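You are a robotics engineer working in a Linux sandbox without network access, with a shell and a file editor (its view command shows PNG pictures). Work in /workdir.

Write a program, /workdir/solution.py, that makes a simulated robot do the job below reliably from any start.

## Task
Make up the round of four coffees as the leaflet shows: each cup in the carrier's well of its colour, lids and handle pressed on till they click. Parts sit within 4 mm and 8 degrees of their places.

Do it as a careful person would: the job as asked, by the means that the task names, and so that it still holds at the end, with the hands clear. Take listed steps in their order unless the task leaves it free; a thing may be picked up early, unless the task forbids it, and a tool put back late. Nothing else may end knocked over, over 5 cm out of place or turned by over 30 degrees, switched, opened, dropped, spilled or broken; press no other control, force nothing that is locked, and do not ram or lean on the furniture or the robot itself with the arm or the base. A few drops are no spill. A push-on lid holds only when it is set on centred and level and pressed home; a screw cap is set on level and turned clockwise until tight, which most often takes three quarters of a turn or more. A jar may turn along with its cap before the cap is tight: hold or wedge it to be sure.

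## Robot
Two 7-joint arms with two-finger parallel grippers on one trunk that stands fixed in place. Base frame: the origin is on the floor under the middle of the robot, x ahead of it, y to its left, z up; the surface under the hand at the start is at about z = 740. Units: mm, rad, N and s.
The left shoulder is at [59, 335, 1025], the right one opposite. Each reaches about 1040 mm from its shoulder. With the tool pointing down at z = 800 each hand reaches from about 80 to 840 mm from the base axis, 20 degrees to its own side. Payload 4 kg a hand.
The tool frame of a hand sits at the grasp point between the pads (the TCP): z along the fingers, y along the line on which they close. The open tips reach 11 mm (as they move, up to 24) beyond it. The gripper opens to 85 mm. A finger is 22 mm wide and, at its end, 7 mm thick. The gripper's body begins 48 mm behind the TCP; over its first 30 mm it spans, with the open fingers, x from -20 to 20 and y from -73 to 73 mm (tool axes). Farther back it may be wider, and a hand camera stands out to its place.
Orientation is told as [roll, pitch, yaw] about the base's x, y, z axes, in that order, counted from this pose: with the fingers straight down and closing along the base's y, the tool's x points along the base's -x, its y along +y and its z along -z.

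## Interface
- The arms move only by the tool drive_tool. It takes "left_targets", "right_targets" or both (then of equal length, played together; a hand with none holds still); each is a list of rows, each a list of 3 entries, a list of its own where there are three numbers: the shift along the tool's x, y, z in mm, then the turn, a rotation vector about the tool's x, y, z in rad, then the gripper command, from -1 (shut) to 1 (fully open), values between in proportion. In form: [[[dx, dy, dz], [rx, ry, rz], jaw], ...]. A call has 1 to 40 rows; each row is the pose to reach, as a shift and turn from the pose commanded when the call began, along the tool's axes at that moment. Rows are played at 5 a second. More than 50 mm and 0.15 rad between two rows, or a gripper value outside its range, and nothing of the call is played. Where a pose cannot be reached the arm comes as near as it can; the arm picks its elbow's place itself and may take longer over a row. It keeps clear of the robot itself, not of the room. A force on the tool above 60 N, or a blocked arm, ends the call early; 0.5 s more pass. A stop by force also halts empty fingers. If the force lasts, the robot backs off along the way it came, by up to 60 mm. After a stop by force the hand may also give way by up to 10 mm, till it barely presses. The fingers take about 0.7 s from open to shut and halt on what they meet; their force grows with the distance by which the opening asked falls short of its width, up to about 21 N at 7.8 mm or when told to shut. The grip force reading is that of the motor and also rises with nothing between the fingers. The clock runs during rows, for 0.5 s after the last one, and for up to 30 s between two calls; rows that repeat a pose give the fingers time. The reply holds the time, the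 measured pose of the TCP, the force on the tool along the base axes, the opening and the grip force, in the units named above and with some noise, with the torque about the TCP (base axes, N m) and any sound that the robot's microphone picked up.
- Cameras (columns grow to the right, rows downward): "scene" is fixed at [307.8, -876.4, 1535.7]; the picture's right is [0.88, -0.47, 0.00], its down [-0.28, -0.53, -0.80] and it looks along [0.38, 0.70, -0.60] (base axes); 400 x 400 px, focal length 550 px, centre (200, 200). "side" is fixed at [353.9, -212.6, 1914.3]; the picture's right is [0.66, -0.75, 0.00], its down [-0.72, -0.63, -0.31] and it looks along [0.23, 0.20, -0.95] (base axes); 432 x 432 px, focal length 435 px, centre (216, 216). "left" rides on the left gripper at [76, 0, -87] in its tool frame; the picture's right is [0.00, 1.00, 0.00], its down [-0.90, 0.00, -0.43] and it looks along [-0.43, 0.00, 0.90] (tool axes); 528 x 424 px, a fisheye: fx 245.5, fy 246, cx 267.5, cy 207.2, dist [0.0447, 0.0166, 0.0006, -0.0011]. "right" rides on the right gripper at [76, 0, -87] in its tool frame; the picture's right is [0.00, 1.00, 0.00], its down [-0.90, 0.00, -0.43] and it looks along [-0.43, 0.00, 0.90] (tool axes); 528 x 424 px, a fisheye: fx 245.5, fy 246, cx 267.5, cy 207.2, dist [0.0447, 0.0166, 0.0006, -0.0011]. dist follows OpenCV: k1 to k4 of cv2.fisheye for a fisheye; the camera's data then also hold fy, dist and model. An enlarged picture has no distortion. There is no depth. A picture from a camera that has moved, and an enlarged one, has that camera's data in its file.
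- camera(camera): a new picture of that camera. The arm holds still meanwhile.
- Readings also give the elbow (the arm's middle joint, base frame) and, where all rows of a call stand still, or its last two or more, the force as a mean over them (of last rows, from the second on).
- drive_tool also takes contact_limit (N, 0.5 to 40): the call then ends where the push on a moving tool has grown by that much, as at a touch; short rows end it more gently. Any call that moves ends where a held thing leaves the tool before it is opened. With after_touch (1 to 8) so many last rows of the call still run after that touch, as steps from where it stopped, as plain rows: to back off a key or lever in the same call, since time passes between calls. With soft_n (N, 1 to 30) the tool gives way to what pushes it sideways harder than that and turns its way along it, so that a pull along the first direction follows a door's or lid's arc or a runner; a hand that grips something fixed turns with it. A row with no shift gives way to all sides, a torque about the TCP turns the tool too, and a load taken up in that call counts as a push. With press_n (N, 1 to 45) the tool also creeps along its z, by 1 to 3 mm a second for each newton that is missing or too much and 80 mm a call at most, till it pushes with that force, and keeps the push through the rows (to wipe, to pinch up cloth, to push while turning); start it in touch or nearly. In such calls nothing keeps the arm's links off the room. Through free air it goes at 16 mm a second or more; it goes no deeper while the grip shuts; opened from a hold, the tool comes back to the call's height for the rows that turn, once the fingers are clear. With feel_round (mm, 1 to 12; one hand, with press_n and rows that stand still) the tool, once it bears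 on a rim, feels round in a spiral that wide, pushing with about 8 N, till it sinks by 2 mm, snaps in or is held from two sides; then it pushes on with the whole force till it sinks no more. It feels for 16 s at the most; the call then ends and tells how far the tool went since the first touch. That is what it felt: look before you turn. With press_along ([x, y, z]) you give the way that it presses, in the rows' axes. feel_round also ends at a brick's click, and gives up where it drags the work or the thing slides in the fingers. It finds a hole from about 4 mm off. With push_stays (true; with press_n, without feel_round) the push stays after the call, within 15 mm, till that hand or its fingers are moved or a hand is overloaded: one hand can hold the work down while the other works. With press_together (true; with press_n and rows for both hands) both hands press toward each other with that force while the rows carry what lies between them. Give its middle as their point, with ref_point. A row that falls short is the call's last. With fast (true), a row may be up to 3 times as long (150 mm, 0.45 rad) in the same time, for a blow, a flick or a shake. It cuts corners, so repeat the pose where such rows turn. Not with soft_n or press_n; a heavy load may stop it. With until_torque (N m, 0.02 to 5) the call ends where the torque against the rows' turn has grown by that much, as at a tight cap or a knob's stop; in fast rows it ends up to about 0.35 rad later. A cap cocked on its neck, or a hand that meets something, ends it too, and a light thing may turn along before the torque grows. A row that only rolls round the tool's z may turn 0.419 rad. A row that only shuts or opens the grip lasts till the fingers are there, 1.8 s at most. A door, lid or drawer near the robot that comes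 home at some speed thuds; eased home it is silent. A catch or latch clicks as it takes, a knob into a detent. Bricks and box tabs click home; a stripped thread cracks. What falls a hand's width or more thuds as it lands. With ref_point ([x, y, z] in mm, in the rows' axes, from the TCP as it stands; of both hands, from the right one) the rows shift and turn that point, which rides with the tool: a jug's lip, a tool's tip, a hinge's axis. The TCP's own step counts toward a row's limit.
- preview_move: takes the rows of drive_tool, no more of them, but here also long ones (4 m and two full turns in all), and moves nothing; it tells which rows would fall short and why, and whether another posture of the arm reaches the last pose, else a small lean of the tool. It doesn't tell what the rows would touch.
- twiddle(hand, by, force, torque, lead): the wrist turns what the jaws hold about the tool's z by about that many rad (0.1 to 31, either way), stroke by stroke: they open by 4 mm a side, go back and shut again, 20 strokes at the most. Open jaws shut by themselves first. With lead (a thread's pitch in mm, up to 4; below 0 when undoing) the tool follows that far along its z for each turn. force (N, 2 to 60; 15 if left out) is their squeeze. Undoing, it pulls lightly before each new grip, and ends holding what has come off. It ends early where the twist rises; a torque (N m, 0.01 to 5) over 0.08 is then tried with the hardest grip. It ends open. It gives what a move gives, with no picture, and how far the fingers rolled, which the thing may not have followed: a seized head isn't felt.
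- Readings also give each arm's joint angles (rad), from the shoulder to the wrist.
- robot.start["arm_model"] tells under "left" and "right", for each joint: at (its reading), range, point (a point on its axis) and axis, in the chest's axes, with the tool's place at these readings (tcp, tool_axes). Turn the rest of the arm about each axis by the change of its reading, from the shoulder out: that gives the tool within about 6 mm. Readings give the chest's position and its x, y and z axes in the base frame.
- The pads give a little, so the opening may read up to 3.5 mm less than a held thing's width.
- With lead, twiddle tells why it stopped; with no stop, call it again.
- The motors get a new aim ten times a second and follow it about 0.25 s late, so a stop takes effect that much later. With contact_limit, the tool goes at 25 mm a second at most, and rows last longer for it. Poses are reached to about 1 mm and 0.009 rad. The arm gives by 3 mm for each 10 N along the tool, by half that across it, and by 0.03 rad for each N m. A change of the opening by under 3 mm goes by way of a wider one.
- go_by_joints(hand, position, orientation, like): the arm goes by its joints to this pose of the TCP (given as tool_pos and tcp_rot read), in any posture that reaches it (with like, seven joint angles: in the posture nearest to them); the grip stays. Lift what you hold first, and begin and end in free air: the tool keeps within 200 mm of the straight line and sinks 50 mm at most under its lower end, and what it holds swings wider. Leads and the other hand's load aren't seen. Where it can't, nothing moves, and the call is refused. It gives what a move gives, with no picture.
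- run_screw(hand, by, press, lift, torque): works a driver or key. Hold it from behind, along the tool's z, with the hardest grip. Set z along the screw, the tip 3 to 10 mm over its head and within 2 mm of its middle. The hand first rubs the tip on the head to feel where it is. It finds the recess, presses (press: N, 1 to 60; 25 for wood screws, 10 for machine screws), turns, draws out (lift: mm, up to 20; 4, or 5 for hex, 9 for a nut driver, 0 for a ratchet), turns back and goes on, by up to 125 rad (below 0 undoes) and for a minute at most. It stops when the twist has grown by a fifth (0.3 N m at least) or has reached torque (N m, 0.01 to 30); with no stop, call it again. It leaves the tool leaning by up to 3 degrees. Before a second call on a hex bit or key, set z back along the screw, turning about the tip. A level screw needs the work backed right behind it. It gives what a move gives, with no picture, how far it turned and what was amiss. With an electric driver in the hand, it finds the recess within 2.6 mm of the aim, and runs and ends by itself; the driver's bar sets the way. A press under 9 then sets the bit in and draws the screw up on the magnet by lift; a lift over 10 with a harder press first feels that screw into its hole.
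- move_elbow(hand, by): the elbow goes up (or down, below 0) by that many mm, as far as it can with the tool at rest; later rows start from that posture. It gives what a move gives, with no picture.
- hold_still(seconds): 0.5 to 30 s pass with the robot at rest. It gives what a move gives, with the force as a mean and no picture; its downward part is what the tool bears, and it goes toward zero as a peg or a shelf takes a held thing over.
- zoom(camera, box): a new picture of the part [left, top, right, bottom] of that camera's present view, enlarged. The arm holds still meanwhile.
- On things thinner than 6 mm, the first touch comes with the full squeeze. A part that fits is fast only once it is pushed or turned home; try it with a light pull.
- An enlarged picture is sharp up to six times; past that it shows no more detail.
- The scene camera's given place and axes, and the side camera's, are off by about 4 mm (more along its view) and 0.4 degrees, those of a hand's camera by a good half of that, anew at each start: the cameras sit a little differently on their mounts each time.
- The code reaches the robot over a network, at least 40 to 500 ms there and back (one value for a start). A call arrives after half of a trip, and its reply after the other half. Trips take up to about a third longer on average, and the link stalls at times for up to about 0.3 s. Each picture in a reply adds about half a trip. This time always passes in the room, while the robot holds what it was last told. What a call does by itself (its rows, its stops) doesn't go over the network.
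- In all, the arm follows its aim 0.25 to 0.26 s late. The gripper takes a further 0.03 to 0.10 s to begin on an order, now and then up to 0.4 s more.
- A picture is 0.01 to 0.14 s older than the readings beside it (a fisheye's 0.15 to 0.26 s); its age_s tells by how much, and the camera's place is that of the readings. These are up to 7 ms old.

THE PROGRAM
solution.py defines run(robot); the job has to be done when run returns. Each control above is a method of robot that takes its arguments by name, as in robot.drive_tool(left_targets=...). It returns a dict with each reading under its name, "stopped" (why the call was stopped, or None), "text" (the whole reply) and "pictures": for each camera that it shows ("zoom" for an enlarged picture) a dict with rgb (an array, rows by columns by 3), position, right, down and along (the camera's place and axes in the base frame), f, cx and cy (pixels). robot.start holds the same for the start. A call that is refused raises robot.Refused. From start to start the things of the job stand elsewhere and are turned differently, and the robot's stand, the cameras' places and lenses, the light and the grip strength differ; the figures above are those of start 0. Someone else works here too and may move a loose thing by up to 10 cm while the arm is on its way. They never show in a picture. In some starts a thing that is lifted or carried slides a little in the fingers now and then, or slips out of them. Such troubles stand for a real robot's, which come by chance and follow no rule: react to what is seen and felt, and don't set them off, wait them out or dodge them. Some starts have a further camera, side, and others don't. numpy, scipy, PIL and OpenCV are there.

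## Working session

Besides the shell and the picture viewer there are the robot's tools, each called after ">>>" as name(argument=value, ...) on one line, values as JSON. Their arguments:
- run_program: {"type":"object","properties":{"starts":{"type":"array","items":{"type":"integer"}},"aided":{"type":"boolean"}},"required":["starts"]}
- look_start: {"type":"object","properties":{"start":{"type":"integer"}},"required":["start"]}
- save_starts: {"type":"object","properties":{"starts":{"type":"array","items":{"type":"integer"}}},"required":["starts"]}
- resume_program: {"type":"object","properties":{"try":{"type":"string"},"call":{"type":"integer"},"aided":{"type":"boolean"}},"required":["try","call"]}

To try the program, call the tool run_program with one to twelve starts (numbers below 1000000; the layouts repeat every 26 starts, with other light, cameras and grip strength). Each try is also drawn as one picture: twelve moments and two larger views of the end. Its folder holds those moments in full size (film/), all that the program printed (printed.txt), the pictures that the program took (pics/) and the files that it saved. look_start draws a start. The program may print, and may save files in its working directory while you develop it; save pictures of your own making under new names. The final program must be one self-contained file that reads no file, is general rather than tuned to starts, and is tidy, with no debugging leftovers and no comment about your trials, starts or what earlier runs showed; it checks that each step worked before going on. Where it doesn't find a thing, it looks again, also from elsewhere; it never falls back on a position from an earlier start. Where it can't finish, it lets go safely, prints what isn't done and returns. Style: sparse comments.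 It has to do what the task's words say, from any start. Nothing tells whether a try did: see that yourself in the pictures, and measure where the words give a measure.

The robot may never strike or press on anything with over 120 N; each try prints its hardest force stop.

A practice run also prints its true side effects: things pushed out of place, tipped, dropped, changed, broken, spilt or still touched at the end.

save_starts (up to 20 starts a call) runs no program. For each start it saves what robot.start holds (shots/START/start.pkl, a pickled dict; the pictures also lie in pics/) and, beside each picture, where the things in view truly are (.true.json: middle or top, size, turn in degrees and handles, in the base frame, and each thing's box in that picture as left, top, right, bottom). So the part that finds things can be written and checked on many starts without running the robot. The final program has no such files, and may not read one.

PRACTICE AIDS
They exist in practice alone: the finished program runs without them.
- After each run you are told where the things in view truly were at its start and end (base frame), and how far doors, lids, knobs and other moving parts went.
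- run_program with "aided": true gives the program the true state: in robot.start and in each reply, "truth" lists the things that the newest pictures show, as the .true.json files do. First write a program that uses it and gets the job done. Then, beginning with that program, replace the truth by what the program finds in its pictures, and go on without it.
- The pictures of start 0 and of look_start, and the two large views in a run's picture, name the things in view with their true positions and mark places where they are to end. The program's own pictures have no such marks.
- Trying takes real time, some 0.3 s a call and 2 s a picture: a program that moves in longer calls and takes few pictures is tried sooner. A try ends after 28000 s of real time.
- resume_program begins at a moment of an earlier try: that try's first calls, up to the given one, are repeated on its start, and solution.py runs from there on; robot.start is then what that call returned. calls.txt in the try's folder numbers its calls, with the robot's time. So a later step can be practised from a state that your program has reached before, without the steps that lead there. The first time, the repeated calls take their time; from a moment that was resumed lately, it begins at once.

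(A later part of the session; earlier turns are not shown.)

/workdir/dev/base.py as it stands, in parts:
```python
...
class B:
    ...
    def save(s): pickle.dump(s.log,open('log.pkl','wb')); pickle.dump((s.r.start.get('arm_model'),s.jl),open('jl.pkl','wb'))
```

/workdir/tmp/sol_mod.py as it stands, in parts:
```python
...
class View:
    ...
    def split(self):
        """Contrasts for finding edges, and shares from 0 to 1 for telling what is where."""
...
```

View /workdir/runs/068_start154/film.png

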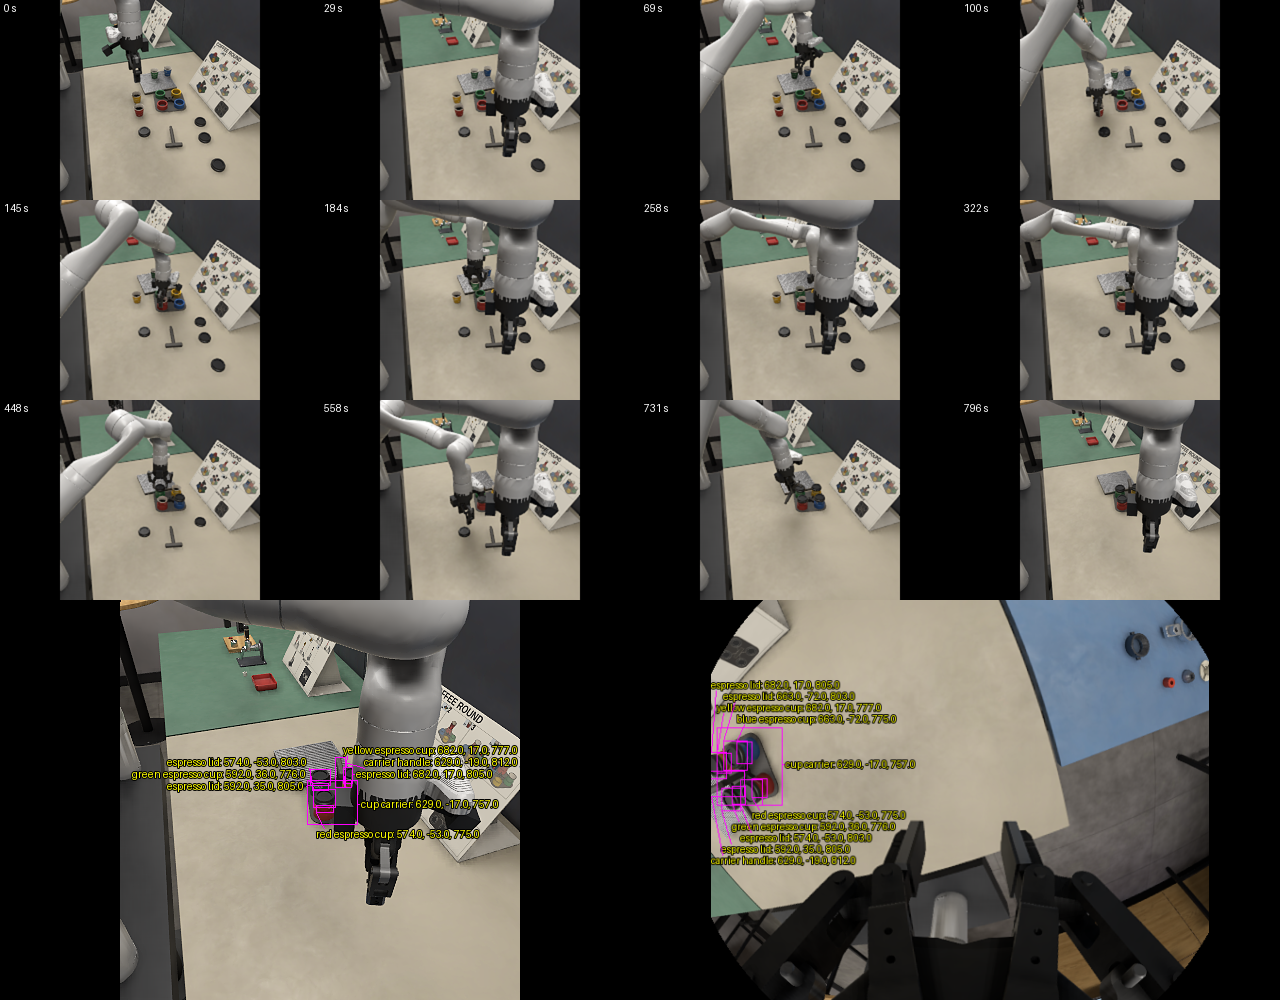

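View /workdir/runs/068_start158/film.png

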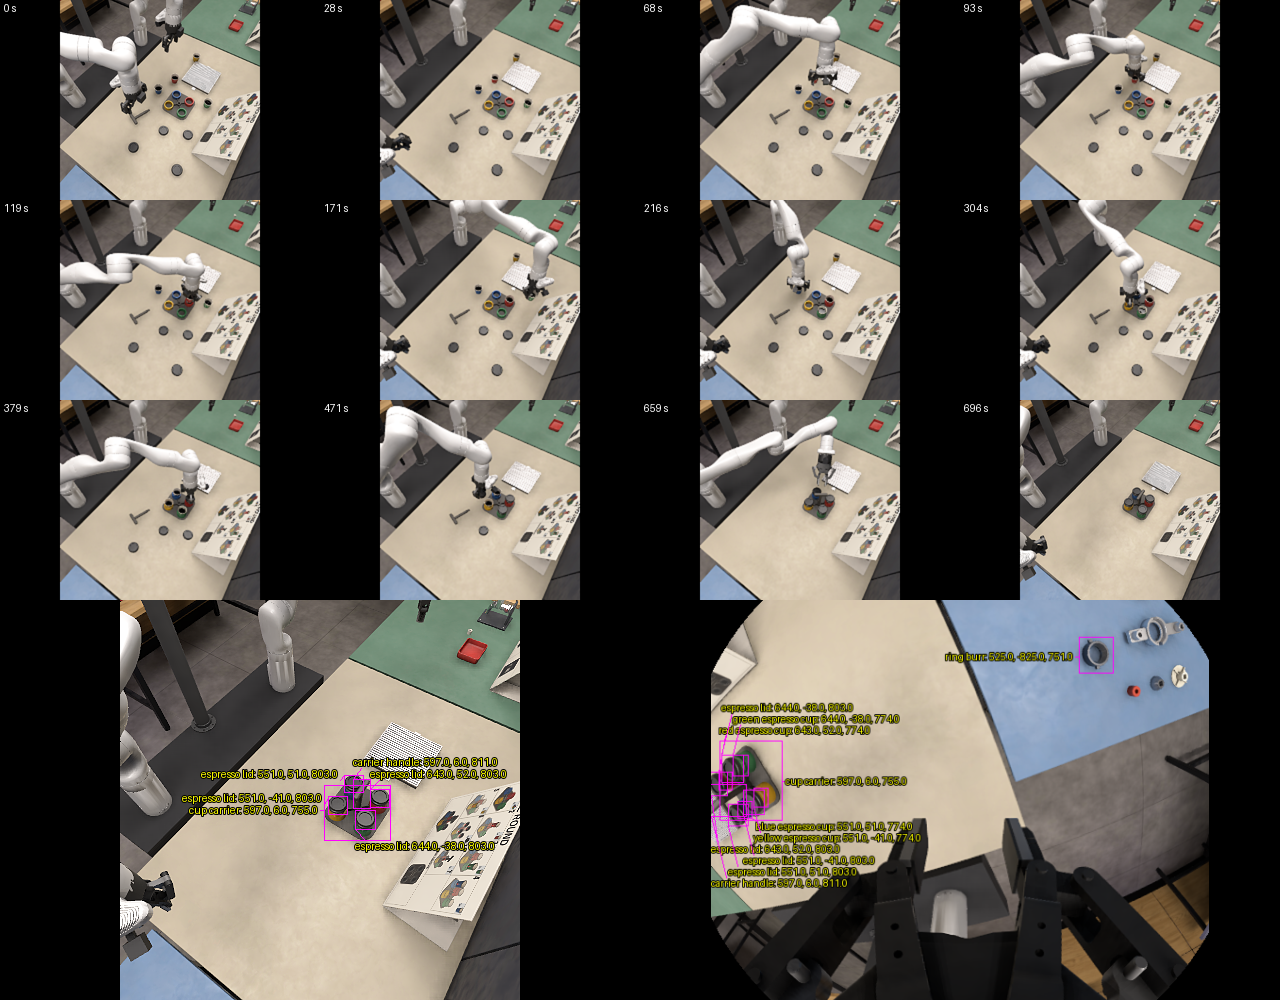

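```bash
cd /workdir; ls runs/068_start154 runs/068_start154/film; cat runs/068_start154/printed.txt; tail -5 runs/068_start154/calls.txt
```

```text
runs/068_start154:
calls.txt
film
film.png
pics
printed.txt
solution.py

runs/068_start154/film:
00_0s.png
01_29s.png
02_69s.png
03_100s.png
04_145s.png
05_184s.png
06_258s.png
07_322s.png
08_448s.png
09_558s.png
10_731s.png
11_796s.png
Trying again: the handle slipped out.
Trying again: the handle slipped out.
The round is made up.
450 787.1 s drive_tool
451 789.1 s drive_tool
452 791.0 s drive_tool
453 791.6 s preview_move
454 795.9 s drive_tool
```

```bash
cd /workdir; cat > tmp/m68.py <<'E'
import numpy as np
D={147:((486,55,109),[(456,-2),(428,84),(544,27),(514,113)],(486,55,109)),
148:((641,-20,-33),[(629,44),(704,-7),(577,-33),(655,-82)],(641,-20,-33)),
149:((496,137,107),[(464,80),(439,168),(552,107),(525,194)],(496,137,107)),
150:((661,-24,-174),[(712,-66),(619,-74),(702,27),(609,15)],(661,-24,7)),
151:((651,-43,144),[(661,-107),(588,-54),(715,-34),(640,21)],(651,-43,-36)),
152:((499,-57,-79),[(536,-2),(554,-95),(445,-21),(462,-111)],(499,-57,101)),
153:((585,-26,-72),[(614,31),(644,-54),(527,3),(555,-83)],(585,-26,108)),
154:((629,-17,78),[(574,-53),(592,36),(663,-72),(682,17)],(629,-19,78)),
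155:((683,80,-87),[(727,128),(732,37),(636,123),(640,32)],(683,80,93)),
156:((672,0,-91),[(718,46),(716,-48),(626,48),(623,-45)],(672,0,89)),
157:((646,-43,-70),[(673,17),(704,-70),(587,-16),(618,-101)],(646,-43,111)),
158:((597,6,-90),[(643,52),(644,-38),(551,51),(551,-41)],(597,6,91))}
W=np.array([(-46,46),(46,46),(-46,-46),(46,-46)])
for s,(c,cups,h) in D.items():
    a=np.radians(c[2]);R=np.array([[np.cos(a),-np.sin(a)],[np.sin(a),np.cos(a)]])
    loc=(np.array(cups)-c[:2])@R
    print(s,np.round(np.linalg.norm(loc-W,axis=1),1),'handle',np.hypot(h[0]-c[0],h[1]-c[1]),(h[2]-c[2]+90)%180-90)
E
python3 tmp/m68.py; ls runs/068_start147/pics | tail -8
python3 - <<'E'
import glob
from PIL import Image, ImageDraw
out=Image.new('RGB',(4*400,3*322))
for i,s in enumerate(range(147,159)):
    f=sorted(p for p in glob.glob(f'/workdir/runs/068_start{s}/pics/*') if not p.endswith('.json') and 'left' in p)
    if not f: print(s,'none'); continue
    im=Image.open(f[-1]).convert('RGB').resize((400,322)); ImageDraw.Draw(im).text((4,4),f'{s} {f[-1].split("/")[-1]}',fill='yellow')
    out.paste(im,(i%4*400,i//4*322))
out.save('/workdir/tmp/last68.png')
E
```

```text
147 [2.1 0.7 0.7 0.7] handle 0.0 0
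148 [1.6 0.8 0.6 1.7] handle 0.0 0
149 [1.5 0.6 1.5 1.6] handle 0.0 0
150 [1.1 1.2 0.4 2.4] handle 0.0 1
151 [0.3 1.5 1.2 0.9] handle 0.0 0
152 [1.2 1.9 0.4 0.6] handle 0.0 0
153 [1.1 1.9 0.5 1.1] handle 0.0 0
154 [0.7 2.2 1.5 2.1] handle 2.0 0
155 [0.6 0.8 1.4 0.6] handle 0.0 0
156 [1.1 1.7 1.5 2.2] handle 0.0 0
157 [1.2 1.1 0.5 1.1] handle 0.0 1
158 [0.  2.2 1.  1. ] handle 0.0 1
412_right.json
412_right.png
418_right.json
418_right.png
425_right.json
425_right.png
429_right.json
429_right.png
```

View /workdir/tmp/last68.png

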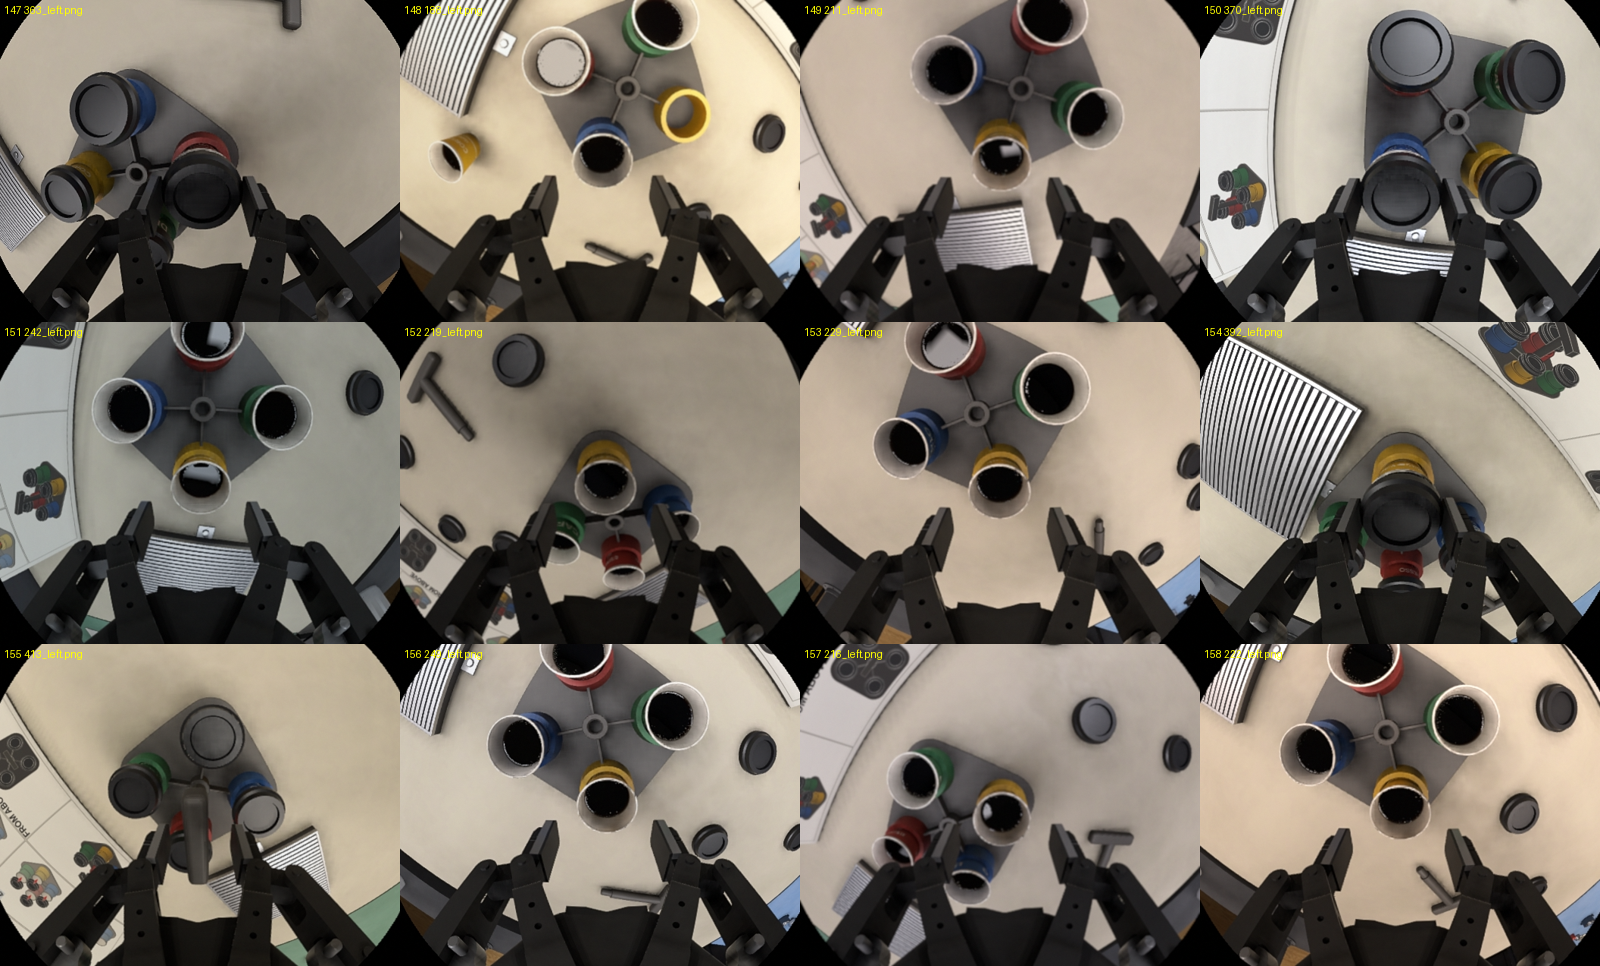

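>>> run_program(starts=[159,160,161,162,163,164,165,166,167,168,169,170])

```text
start 159: the program ran to its end; ended at 547 s after 403 calls; force stops 0; side effects: none; picture: runs/069_start159/film.png
truly, at the start (base frame, mm): cup carrier middle [689.0, -89.0, 755.0], turned -96.0 degrees; red espresso cup middle [467.0, 206.0, 767.0], turned 43.0 degrees; green espresso cup middle [540.0, -83.0, 767.0], turned -67.0 degrees; blue espresso cup middle [487.0, 57.0, 767.0], turned -39.0 degrees; yellow espresso cup middle [740.0, 234.0, 767.0], turned -24.0 degrees; espresso lid middle [551.0, 14.0, 748.0], turned -6.0 degrees; espresso lid middle [702.0, -289.0, 748.0], turned -42.0 degrees; espresso lid middle [458.0, -132.0, 748.0], turned -114.0 degrees; espresso lid middle [675.0, -396.0, 748.0], turned -49.0 degrees; carrier handle middle [441.0, -281.0, 748.0], turned -12.0 degrees; leaflet middle [907.0, -10.0, 873.0], turned -86.0 degrees
truly, at the end (base frame, mm): cup carrier middle [689.0, -89.0, 755.0], turned -96.0 degrees; red espresso cup middle [741.0, -47.0, 774.0], turned 3.0 degrees; green espresso cup middle [729.0, -140.0, 774.0], turned -78.0 degrees; blue espresso cup middle [649.0, -38.0, 774.0], turned -52.0 degrees; yellow espresso cup middle [639.0, -128.0, 774.0], turned -58.0 degrees; espresso lid middle [729.0, -140.0, 803.0], turned -27.0 degrees; espresso lid middle [639.0, -128.0, 803.0], turned -30.0 degrees; espresso lid middle [741.0, -47.0, 803.0], turned -114.0 degrees; espresso lid middle [649.0, -38.0, 803.0], turned -17.0 degrees; carrier handle middle [689.0, -89.0, 811.0], turned 84.0 degrees
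Trying again: the handle slipped out.
Trying again: the handle has moved.
The round is made up.

start 160: the program ran to its end; ended at 539 s after 389 calls; force stops 0; side effects: none; picture: runs/069_start160/film.png
truly, at the start (base frame, mm): cup carrier middle [631.0, -36.0, 755.0], turned -103.0 degrees; red espresso cup middle [453.0, 150.0, 767.0], turned 79.0 degrees; green espresso cup middle [765.0, 215.0, 767.0], turned 138.0 degrees; blue espresso cup middle [488.0, 280.0, 767.0], turned -31.0 degrees; yellow espresso cup middle [479.0, 66.0, 767.0], turned -97.0 degrees; espresso lid middle [414.0, -71.0, 748.0], turned 114.0 degrees; espresso lid middle [656.0, -202.0, 748.0], turned 109.0 degrees; espresso lid middle [720.0, -407.0, 748.0], turned 38.0 degrees; espresso lid middle [504.0, -463.0, 748.0], turned -141.0 degrees; carrier handle middle [489.0, -304.0, 748.0], turned -15.0 degrees
truly, at the end (base frame, mm): cup carrier middle [631.0, -36.0, 755.0], turned -103.0 degrees; red espresso cup middle [686.0, -1.0, 774.0], turned 55.0 degrees; green espresso cup middle [665.0, -92.0, 774.0], turned 111.0 degrees; blue espresso cup middle [596.0, 19.0, 774.0], turned -55.0 degrees; yellow espresso cup middle [575.0, -71.0, 774.0], turned -99.0 degrees; espresso lid middle [686.0, -1.0, 803.0], turned 103.0 degrees; espresso lid middle [596.0, 19.0, 803.0], turned 134.0 degrees; espresso lid middle [575.0, -71.0, 803.0], turned 72.0 degrees; espresso lid middle [665.0, -92.0, 803.0], turned -112.0 degrees; carrier handle middle [631.0, -36.0, 811.0], turned 78.0 degrees
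The round is made up.

start 161: the program ran to its end; ended at 537 s after 377 calls; force stops 0; side effects: none; picture: runs/069_start161/film.png
truly, at the start (base frame, mm): cup carrier middle [534.0, -95.0, 755.0], turned -14.0 degrees; red espresso cup middle [559.0, 178.0, 785.0], turned -157.0 degrees; green espresso cup middle [508.0, 312.0, 767.0], turned -155.0 degrees; blue espresso cup middle [656.0, 166.0, 785.0], turned 90.0 degrees; yellow espresso cup middle [666.0, 249.0, 785.0], turned -153.0 degrees; espresso lid middle [700.0, -189.0, 748.0], turned -19.0 degrees; espresso lid middle [627.0, -407.0, 748.0], turned 17.0 degrees; espresso lid middle [704.0, -29.0, 748.0], turned -162.0 degrees; espresso lid middle [634.0, -283.0, 748.0], turned 162.0 degrees; carrier handle middle [479.0, -315.0, 748.0], turned -22.0 degrees
truly, at the end (base frame, mm): cup carrier middle [534.0, -95.0, 755.0], turned -14.0 degrees; red espresso cup middle [501.0, -39.0, 774.0], turned -169.0 degrees; green espresso cup middle [591.0, -62.0, 774.0], turned 174.0 degrees; blue espresso cup middle [479.0, -128.0, 774.0], turned 59.0 degrees; yellow espresso cup middle [569.0, -151.0, 774.0], turned 175.0 degrees; espresso lid middle [501.0, -39.0, 803.0], turned 3.0 degrees; espresso lid middle [479.0, -128.0, 803.0], turned 51.0 degrees; espresso lid middle [569.0, -151.0, 803.0], turned -173.0 degrees; espresso lid middle [591.0, -62.0, 803.0], turned -179.0 degrees; carrier handle middle [534.0, -95.0, 811.0], turned -14.0 degrees
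The round is made up.

start 162: the program ran to its end; ended at 541 s after 377 calls; force stops 0; side effects: none; picture: runs/069_start162/film.png
truly, at the start (base frame, mm): cup carrier middle [665.0, 10.0, 755.0], turned -90.0 degrees; red espresso cup middle [804.0, 66.0, 767.0], turned -132.0 degrees; green espresso cup middle [492.0, 121.0, 767.0], turned -56.0 degrees; blue espresso cup middle [545.0, 294.0, 767.0], turned 95.0 degrees; yellow espresso cup middle [646.0, 322.0, 785.0], turned 33.0 degrees; espresso lid middle [499.0, -36.0, 748.0], turned -73.0 degrees; espresso lid middle [509.0, -329.0, 748.0], turned 32.0 degrees; espresso lid middle [673.0, -207.0, 748.0], turned -9.0 degrees; espresso lid middle [934.0, -261.0, 748.0], turned -168.0 degrees; carrier handle middle [551.0, -184.0, 748.0], turned 13.0 degrees
truly, at the end (base frame, mm): cup carrier middle [665.0, 10.0, 755.0], turned -90.0 degrees; red espresso cup middle [712.0, 56.0, 774.0], turned -112.0 degrees; green espresso cup middle [710.0, -36.0, 774.0], turned -79.0 degrees; blue espresso cup middle [618.0, 56.0, 774.0], turned 70.0 degrees; yellow espresso cup middle [617.0, -36.0, 774.0], turned -3.0 degrees; espresso lid middle [710.0, -36.0, 803.0], turned -72.0 degrees; espresso lid middle [618.0, 56.0, 803.0], turned 66.0 degrees; espresso lid middle [617.0, -36.0, 803.0], turned 1.0 degrees; espresso lid middle [712.0, 56.0, 803.0], turned -123.0 degrees; carrier handle middle [665.0, 10.0, 811.0], turned 90.0 degrees; ring burr middle [575.0, -825.0, 751.0], turned -90.0 degrees
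The round is made up.

start 163: the program ran to its end; ended at 600 s after 409 calls; force stops 0; side effects: none; picture: runs/069_start163/film.png
truly, at the start (base frame, mm): cup carrier middle [623.0, -9.0, 755.0], turned -91.0 degrees; red espresso cup middle [616.0, 148.0, 785.0], turned -20.0 degrees; green espresso cup middle [616.0, 247.0, 785.0], turned 2.0 degrees; blue espresso cup middle [693.0, -181.0, 767.0], turned 176.0 degrees; yellow espresso cup middle [516.0, 220.0, 767.0], turned -148.0 degrees; espresso lid middle [599.0, -416.0, 748.0], turned 25.0 degrees; espresso lid middle [886.0, -335.0, 748.0], turned -171.0 degrees; espresso lid middle [645.0, -261.0, 748.0], turned 50.0 degrees; espresso lid middle [704.0, -356.0, 748.0], turned -55.0 degrees; carrier handle middle [508.0, -190.0, 748.0], turned -36.0 degrees; leaflet middle [925.0, 77.0, 873.0], turned -92.0 degrees
truly, at the end (base frame, mm): cup carrier middle [622.0, -9.0, 755.0], turned -91.0 degrees; red espresso cup middle [669.0, 35.0, 774.0], turned -26.0 degrees; green espresso cup middle [668.0, -57.0, 774.0], turned -22.0 degrees; blue espresso cup middle [576.0, 36.0, 774.0], turned -159.0 degrees; yellow espresso cup middle [576.0, -56.0, 774.0], turned -172.0 degrees; espresso lid middle [668.0, -57.0, 803.0], turned 59.0 degrees; espresso lid middle [669.0, 35.0, 803.0], turned -171.0 degrees; espresso lid middle [576.0, -56.0, 803.0], turned 72.0 degrees; espresso lid middle [576.0, 36.0, 803.0], turned -22.0 degrees; carrier handle middle [622.0, -9.0, 811.0], turned 89.0 degrees
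Trying again: the lid lies the other way up.
Trying again: the handle slipped out.
The round is made up.

start 164: the program ran to its end; ended at 529 s after 383 calls; force stops 0; side effects: none; picture: runs/069_start164/film.png
truly, at the start (base frame, mm): cup carrier middle [634.0, -56.0, 755.0], turned -89.0 degrees; red espresso cup middle [480.0, -99.0, 767.0], turned 88.0 degrees; green espresso cup middle [478.0, 50.0, 767.0], turned -4.0 degrees; blue espresso cup middle [685.0, 105.0, 767.0], turned 133.0 degrees; yellow espresso cup middle [548.0, 208.0, 785.0], turned -52.0 degrees; espresso lid middle [748.0, 98.0, 748.0], turned -167.0 degrees; espresso lid middle [803.0, -338.0, 748.0], turned -154.0 degrees; espresso lid middle [686.0, -201.0, 748.0], turned -133.0 degrees; espresso lid middle [603.0, -347.0, 748.0], turned 165.0 degrees; carrier handle middle [528.0, -226.0, 748.0], turned -8.0 degrees
truly, at the end (base frame, mm): cup carrier middle [635.0, -56.0, 755.0], turned -89.0 degrees; red espresso cup middle [679.0, -10.0, 774.0], turned 78.0 degrees; green espresso cup middle [682.0, -102.0, 774.0], turned -29.0 degrees; blue espresso cup middle [587.0, -10.0, 774.0], turned 124.0 degrees; yellow espresso cup middle [589.0, -103.0, 774.0], turned -76.0 degrees; espresso lid middle [587.0, -10.0, 803.0], turned -178.0 degrees; espresso lid middle [589.0, -103.0, 803.0], turned -132.0 degrees; espresso lid middle [682.0, -102.0, 803.0], turned -123.0 degrees; espresso lid middle [679.0, -10.0, 803.0], turned -162.0 degrees; carrier handle middle [635.0, -56.0, 811.0], turned 92.0 degrees
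The round is made up.

start 165: the program ran to its end; ended at 650 s after 385 calls; force stops 0; side effects: none; picture: runs/069_start165/film.png
truly, at the start (base frame, mm): cup carrier middle [597.0, -109.0, 755.0], turned -91.0 degrees; red espresso cup middle [480.0, 28.0, 767.0], turned 118.0 degrees; green espresso cup middle [555.0, 239.0, 785.0], turned -13.0 degrees; blue espresso cup middle [671.0, 60.0, 767.0], turned -37.0 degrees; yellow espresso cup middle [700.0, 311.0, 767.0], turned -144.0 degrees; espresso lid middle [661.0, -453.0, 748.0], turned 65.0 degrees; espresso lid middle [461.0, -457.0, 748.0], turned -24.0 degrees; espresso lid middle [744.0, -96.0, 748.0], turned 10.0 degrees; espresso lid middle [722.0, -297.0, 748.0], turned -55.0 degrees; carrier handle middle [600.0, -316.0, 748.0], turned -4.0 degrees
truly, at the end (base frame, mm): cup carrier middle [597.0, -109.0, 755.0], turned -91.0 degrees; red espresso cup middle [645.0, -63.0, 774.0], turned 119.0 degrees; green espresso cup middle [643.0, -155.0, 774.0], turned -1.0 degrees; blue espresso cup middle [552.0, -63.0, 774.0], turned -47.0 degrees; yellow espresso cup middle [551.0, -154.0, 774.0], turned 172.0 degrees; espresso lid middle [645.0, -63.0, 803.0], turned 98.0 degrees; espresso lid middle [551.0, -154.0, 803.0], turned 10.0 degrees; espresso lid middle [552.0, -63.0, 803.0], turned 21.0 degrees; espresso lid middle [643.0, -155.0, 803.0], turned -43.0 degrees; carrier handle middle [597.0, -109.0, 811.0], turned 89.0 degrees
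The round is made up.

start 166: the program ran to its end; ended at 541 s after 376 calls; force stops 0; side effects: none; picture: runs/069_start166/film.png
truly, at the start (base frame, mm): cup carrier middle [526.0, 41.0, 755.0], turned 98.0 degrees; red espresso cup middle [575.0, 185.0, 767.0], turned 88.0 degrees; green espresso cup middle [536.0, 404.0, 785.0], turned 178.0 degrees; blue espresso cup middle [450.0, 201.0, 767.0], turned 37.0 degrees; yellow espresso cup middle [628.0, 293.0, 785.0], turned 52.0 degrees; espresso lid middle [812.0, -294.0, 748.0], turned 3.0 degrees; espresso lid middle [671.0, -307.0, 748.0], turned -38.0 degrees; espresso lid middle [713.0, -14.0, 748.0], turned 71.0 degrees; espresso lid middle [671.0, -191.0, 748.0], turned 73.0 degrees; carrier handle middle [497.0, -155.0, 748.0], turned -5.0 degrees
truly, at the end (base frame, mm): cup carrier middle [525.0, 40.0, 755.0], turned 98.0 degrees; red espresso cup middle [487.0, -13.0, 774.0], turned 66.0 degrees; green espresso cup middle [472.0, 78.0, 774.0], turned 130.0 degrees; blue espresso cup middle [578.0, 2.0, 774.0], turned 28.0 degrees; yellow espresso cup middle [563.0, 93.0, 774.0], turned 29.0 degrees; espresso lid middle [578.0, 2.0, 803.0], turned 25.0 degrees; espresso lid middle [487.0, -13.0, 803.0], turned -3.0 degrees; espresso lid middle [472.0, 78.0, 803.0], turned 93.0 degrees; espresso lid middle [563.0, 93.0, 803.0], turned 95.0 degrees; carrier handle middle [525.0, 40.0, 811.0], turned 99.0 degrees; ring burr middle [525.0, -775.0, 751.0], turned -90.0 degrees
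The round is made up.

start 167: the program ran to its end; ended at 597 s after 381 calls; force stops 0; side effects: none; picture: runs/069_start167/film.png
truly, at the start (base frame, mm): cup carrier middle [605.0, 7.0, 755.0], turned -153.0 degrees; red espresso cup middle [640.0, 200.0, 785.0], turned 104.0 degrees; green espresso cup middle [713.0, 339.0, 785.0], turned -50.0 degrees; blue espresso cup middle [566.0, 403.0, 767.0], turned 131.0 degrees; yellow espresso cup middle [530.0, 259.0, 767.0], turned -127.0 degrees; espresso lid middle [688.0, -159.0, 748.0], turned -173.0 degrees; espresso lid middle [760.0, -242.0, 748.0], turned 98.0 degrees; espresso lid middle [620.0, -377.0, 748.0], turned 30.0 degrees; espresso lid middle [856.0, -371.0, 748.0], turned 125.0 degrees; carrier handle middle [491.0, -197.0, 748.0], turned 24.0 degrees
truly, at the end (base frame, mm): cup carrier middle [605.0, 7.0, 755.0], turned -153.0 degrees; red espresso cup middle [666.0, -14.0, 774.0], turned 95.0 degrees; green espresso cup middle [586.0, -56.0, 774.0], turned -86.0 degrees; blue espresso cup middle [624.0, 68.0, 774.0], turned 95.0 degrees; yellow espresso cup middle [542.0, 26.0, 774.0], turned -147.0 degrees; espresso lid middle [624.0, 68.0, 803.0], turned -150.0 degrees; espresso lid middle [542.0, 26.0, 803.0], turned 133.0 degrees; espresso lid middle [586.0, -56.0, 803.0], turned 65.0 degrees; espresso lid middle [666.0, -14.0, 803.0], turned 160.0 degrees; carrier handle middle [605.0, 7.0, 811.0], turned 28.0 degrees; ring burr middle [575.0, -825.0, 751.0], turned -90.0 degrees
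The round is made up.

start 168: the program ran to its end; ended at 541 s after 382 calls; force stops 0; side effects: none; picture: runs/069_start168/film.png
truly, at the start (base frame, mm): cup carrier middle [414.0, -53.0, 755.0], turned -152.0 degrees; red espresso cup middle [666.0, 302.0, 785.0], turned 174.0 degrees; green espresso cup middle [764.0, 288.0, 767.0], turned -135.0 degrees; blue espresso cup middle [676.0, 221.0, 785.0], turned 122.0 degrees; yellow espresso cup middle [456.0, 149.0, 767.0], turned 98.0 degrees; espresso lid middle [652.0, -3.0, 748.0], turned -53.0 degrees; espresso lid middle [888.0, -313.0, 748.0], turned -74.0 degrees; espresso lid middle [533.0, -301.0, 748.0], turned 173.0 degrees; espresso lid middle [653.0, -404.0, 748.0], turned 93.0 degrees; carrier handle middle [662.0, -278.0, 748.0], turned 12.0 degrees; leaflet middle [889.0, -29.0, 873.0], turned -83.0 degrees
truly, at the end (base frame, mm): cup carrier middle [414.0, -53.0, 755.0], turned -152.0 degrees; red espresso cup middle [475.0, -72.0, 774.0], turned 127.0 degrees; green espresso cup middle [394.0, -115.0, 774.0], turned 169.0 degrees; blue espresso cup middle [434.0, 8.0, 774.0], turned 87.0 degrees; yellow espresso cup middle [351.0, -34.0, 774.0], turned 74.0 degrees; espresso lid middle [351.0, -34.0, 803.0], turned -43.0 degrees; espresso lid middle [434.0, 8.0, 803.0], turned 5.0 degrees; espresso lid middle [394.0, -115.0, 803.0], turned -153.0 degrees; espresso lid middle [475.0, -72.0, 803.0], turned 127.0 degrees; carrier handle middle [414.0, -53.0, 811.0], turned 27.0 degrees
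The round is made up.

start 169: the program ran to its end; ended at 600 s after 376 calls; force stops 0; side effects: none; picture: runs/069_start169/film.png
truly, at the start (base frame, mm): cup carrier middle [696.0, -132.0, 755.0], turned -94.0 degrees; red espresso cup middle [561.0, 315.0, 767.0], turned 39.0 degrees; green espresso cup middle [475.0, 96.0, 767.0], turned 24.0 degrees; blue espresso cup middle [659.0, 242.0, 785.0], turned -6.0 degrees; yellow espresso cup middle [599.0, 90.0, 785.0], turned 98.0 degrees; espresso lid middle [624.0, -324.0, 748.0], turned -3.0 degrees; espresso lid middle [539.0, -108.0, 748.0], turned -177.0 degrees; espresso lid middle [750.0, -312.0, 748.0], turned 35.0 degrees; espresso lid middle [736.0, -484.0, 748.0], turned -163.0 degrees; carrier handle middle [412.0, -199.0, 748.0], turned 28.0 degrees
truly, at the end (base frame, mm): cup carrier middle [696.0, -132.0, 755.0], turned -94.0 degrees; red espresso cup middle [744.0, -88.0, 774.0], turned -17.0 degrees; green espresso cup middle [739.0, -181.0, 774.0], turned -8.0 degrees; blue espresso cup middle [652.0, -83.0, 774.0], turned -34.0 degrees; yellow espresso cup middle [645.0, -173.0, 774.0], turned 73.0 degrees; espresso lid middle [739.0, -181.0, 803.0], turned 8.0 degrees; espresso lid middle [744.0, -88.0, 803.0], turned -178.0 degrees; espresso lid middle [645.0, -173.0, 803.0], turned 46.0 degrees; espresso lid middle [652.0, -83.0, 803.0], turned -133.0 degrees; carrier handle middle [696.0, -132.0, 811.0], turned 86.0 degrees
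The round is made up.

start 170: the program ran to its end; ended at 644 s after 388 calls; force stops 0; side effects: none; picture: runs/069_start170/film.png
truly, at the start (base frame, mm): cup carrier middle [446.0, -59.0, 755.0], turned -105.0 degrees; red espresso cup middle [573.0, 124.0, 785.0], turned 51.0 degrees; green espresso cup middle [719.0, -47.0, 767.0], turned 141.0 degrees; blue espresso cup middle [754.0, 259.0, 767.0], turned -157.0 degrees; yellow espresso cup middle [533.0, 318.0, 767.0], turned 78.0 degrees; espresso lid middle [603.0, -108.0, 748.0], turned -34.0 degrees; espresso lid middle [680.0, -318.0, 748.0], turned 97.0 degrees; espresso lid middle [865.0, -392.0, 748.0], turned 96.0 degrees; espresso lid middle [574.0, -490.0, 748.0], turned -28.0 degrees; carrier handle middle [444.0, -280.0, 748.0], turned 9.0 degrees; leaflet middle [882.0, -30.0, 873.0], turned -88.0 degrees
truly, at the end (base frame, mm): cup carrier middle [445.0, -59.0, 755.0], turned -105.0 degrees; red espresso cup middle [501.0, -27.0, 774.0], turned 37.0 degrees; green espresso cup middle [478.0, -114.0, 774.0], turned 148.0 degrees; blue espresso cup middle [411.0, -3.0, 774.0], turned 158.0 degrees; yellow espresso cup middle [389.0, -93.0, 774.0], turned 32.0 degrees; espresso lid middle [389.0, -93.0, 803.0], turned -23.0 degrees; espresso lid middle [411.0, -3.0, 803.0], turned 142.0 degrees; espresso lid middle [501.0, -27.0, 803.0], turned 163.0 degrees; espresso lid middle [478.0, -114.0, 803.0], turned 17.0 degrees; carrier handle middle [445.0, -59.0, 811.0], turned 76.0 degrees
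Trying again: the lid lies the other way up.
The round is made up.
```

```bash
cd /workdir; cat > tmp/m69.py <<'E'
import numpy as np
D={159:((689,-89,-96),[(741,-47),(729,-140),(649,-38),(639,-128)],(689,-89,84)),
160:((631,-36,-103),[(686,-1),(665,-92),(596,19),(575,-71)],(631,-36,78)),
161:((534,-95,-14),[(501,-39),(591,-62),(479,-128),(569,-151)],(534,-95,-14)),
162:((665,10,-90),[(712,56),(710,-36),(618,56),(617,-36)],(665,10,90)),
163:((622,-9,-91),[(669,35),(668,-57),(576,36),(576,-56)],(622,-9,89)),
164:((635,-56,-89),[(679,-10),(682,-102),(587,-10),(589,-103)],(635,-56,92)),
165:((597,-109,-91),[(645,-63),(643,-155),(552,-63),(551,-154)],(597,-109,89)),
166:((525,40,98),[(487,-13),(472,78),(578,2),(563,93)],(525,40,99)),
167:((605,7,-153),[(666,-14),(586,-56),(624,68),(542,26)],(605,7,28)),
168:((414,-53,-152),[(475,-72),(394,-115),(434,8),(351,-34)],(414,-53,27)),
169:((696,-132,-94),[(744,-88),(739,-181),(652,-83),(645,-173)],(696,-132,86)),
170:((445,-59,-105),[(501,-27),(478,-114),(411,-3),(389,-93)],(445,-59,76))}
W=np.array([(-46,46),(46,46),(-46,-46),(46,-46)])
for s,(c,cups,h) in D.items():
    a=np.radians(c[2]);R=np.array([[np.cos(a),-np.sin(a)],[np.sin(a),np.cos(a)]])
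    loc=(np.array(cups)-c[:2])@R
    print(s,np.round(np.linalg.norm(loc-W,axis=1),1),'handle',np.hypot(h[0]-c[0],h[1]-c[1]),(h[2]-c[2]+90)%180-90)
E
python3 tmp/m69.py
python3 - <<'E'
import glob
from PIL import Image, ImageDraw
out=Image.new('RGB',(4*400,3*322))
for i,s in enumerate(range(159,171)):
    f=sorted(p for p in glob.glob(f'/workdir/runs/069_start{s}/pics/*.png') if 'left' in p or 'right' in p)
    im=Image.open(f[-1]).convert('RGB').resize((400,322)); ImageDraw.Draw(im).text((4,4),f'{s} {f[-1].split("/")[-1]}',fill='yellow')
    out.paste(im,(i%4*400,i//4*322))
out.save('/workdir/tmp/last69.png')
E
cmp solution.py runs/069_start170/solution.py && echo "file is the one run"; grep -nE "open\(|truth|pickle|imwrite|\.save\(|^import|^from" solution.py; grep -n "#" solution.py | head; grep -n "print(" solution.py; grep -n "click" solution.py
```

```text
159 [1.8 1.  1.  2. ] handle 0.0 0
160 [0.6 1.  0.6 1. ] handle 0.0 1
161 [0.6 1.3 0.9 1.5] handle 0.0 0
162 [1. 1. 1. 2.] handle 0.0 0
163 [1.2 1.5 2.  2. ] handle 0.0 0
164 [1.4 0.8 1.5 0.8] handle 0.0 1
165 [1.5 1.1 0.8 0.8] handle 0.0 0
166 [1.6 1.6 1.6 1.6] handle 0.0 1
167 [1.2 1.6 1.4 1.6] handle 0.0 1
168 [1.2 1.  1.6 0.8] handle 0.0 -1
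169 [1.7 0.3 1.3 2.5] handle 0.0 0
170 [0.6 1.4 1.5 1.5] handle 0.0 1
file is the one run
5:from collections import namedtuple
6:from contextlib import suppress
7:from itertools import islice
9:import cv2
10:import numpy as np
11:from scipy.optimize import least_squares
12:from scipy.spatial import ConvexHull
13:from scipy.spatial.transform import Rotation
284:# Hue, its spread and the saturation from which a colour counts.
541:    # High on the pads the rim is held securely; the fingertips then land on the well just before the cup does.
841:            # A single view may have put it at the wrong height, along that view's line of sight.
867:            # Its outline is faint beside its shadow and also fits other straight edges, so its shades count too.
949:        # Only a clear sight of the far end tells a small swing from a slide.
962:        # The freer a fit is, the more clearly it has to be the better one.
1114:        # Deeper than the table allows, so that a slide does not take the lid out of the fingers.
1648:                print(f'Trying again: {setback}.')
1678:        print(f'Giving up: {setback}.')
1684:    print(f'Not done: {"; ".join(undone)}.' if undone else 'The round is made up.')
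131:    """The connection to the robot; keeps the newest readings and counts clicks."""
136:        self.clicks = 0
145:        self.clicks += 'snap' in sound or 'click' in sound
1482:    def press(self, arm, forces, clicks):
1483:        """Pushes down, harder each time, till there has been a click more than so many."""
1485:            if self.link.clicks > clicks or not arm.feel(-(0.5 * force + 8) * UP, force, 2.5):
1488:        return self.link.clicks > clicks
1533:        self.clicks_before = 0
1568:    def press_lid(self, arm, clicks):
1569:        """A lid may click only as the push eases; the cup then hangs on it and is set down again."""
1570:        if self.press(arm, (18, 26, 34), clicks):
1574:        if self.link.clicks > clicks:
1576:        return self.link.clicks > clicks
1588:        cup, clicks = open_cups[which], self.link.clicks
1590:        if not self.press_lid(arm, clicks):
1592:            raise Setback(f'the lid of the {cup.name} did not click')
1603:        self.clicks_before = self.link.clicks
1614:        if self.link.clicks == self.clicks_before:
1629:            if not self.press(arm, (10, 18, 28), self.clicks_before):
1630:                raise Setback('the handle did not click')
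```

View /workdir/tmp/last69.png

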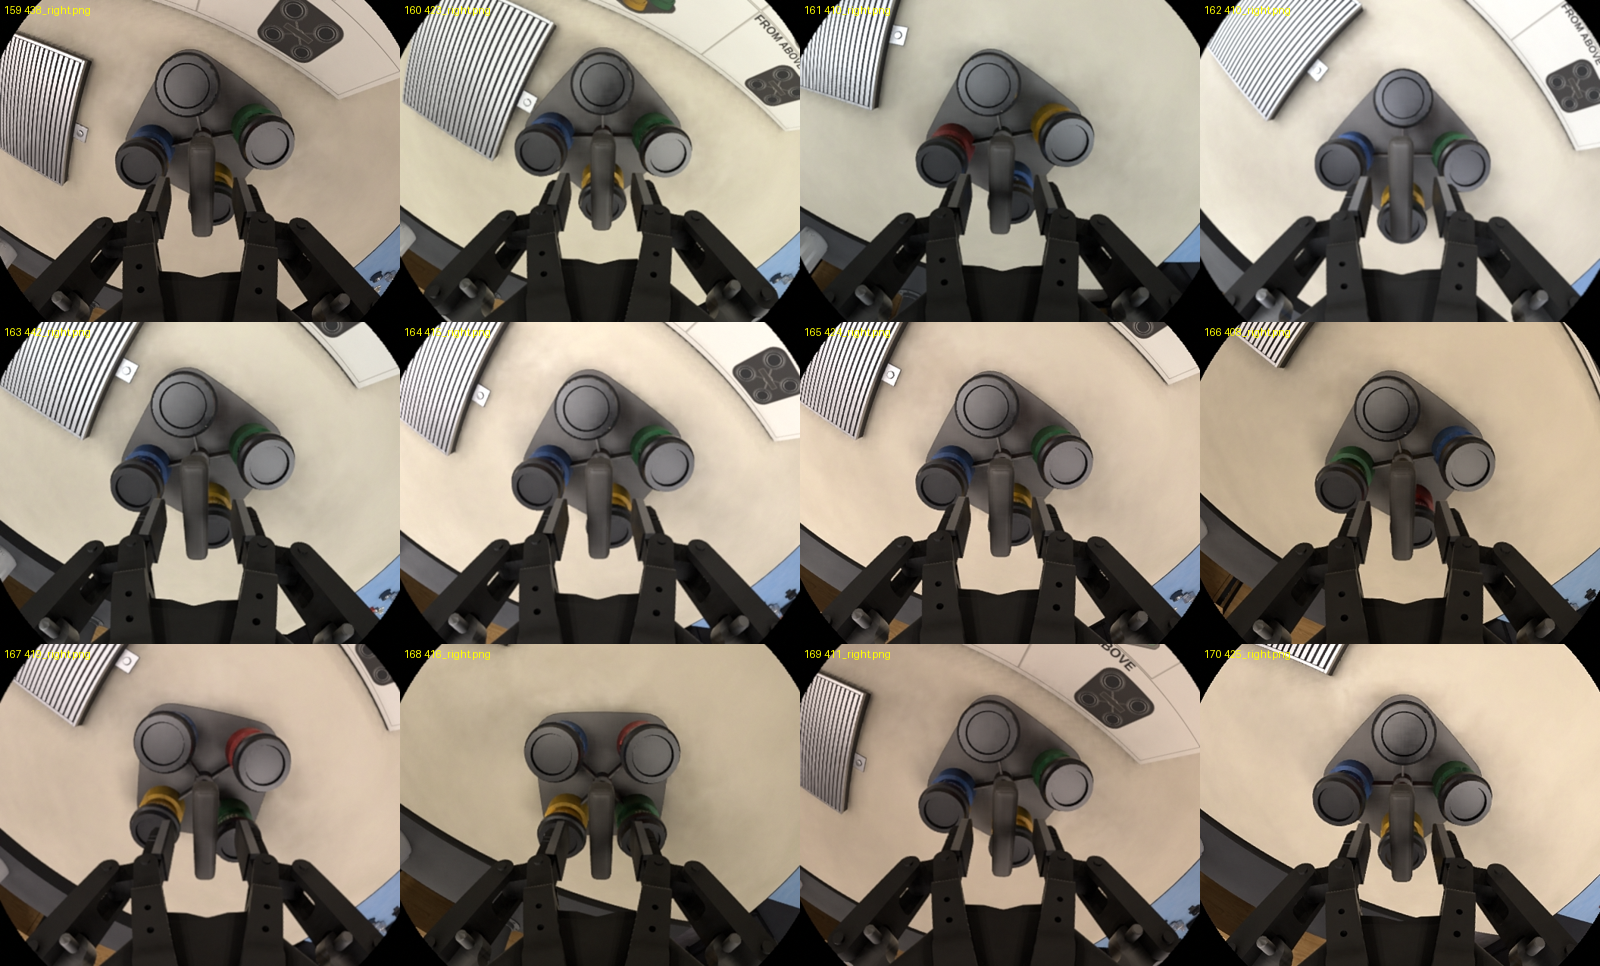

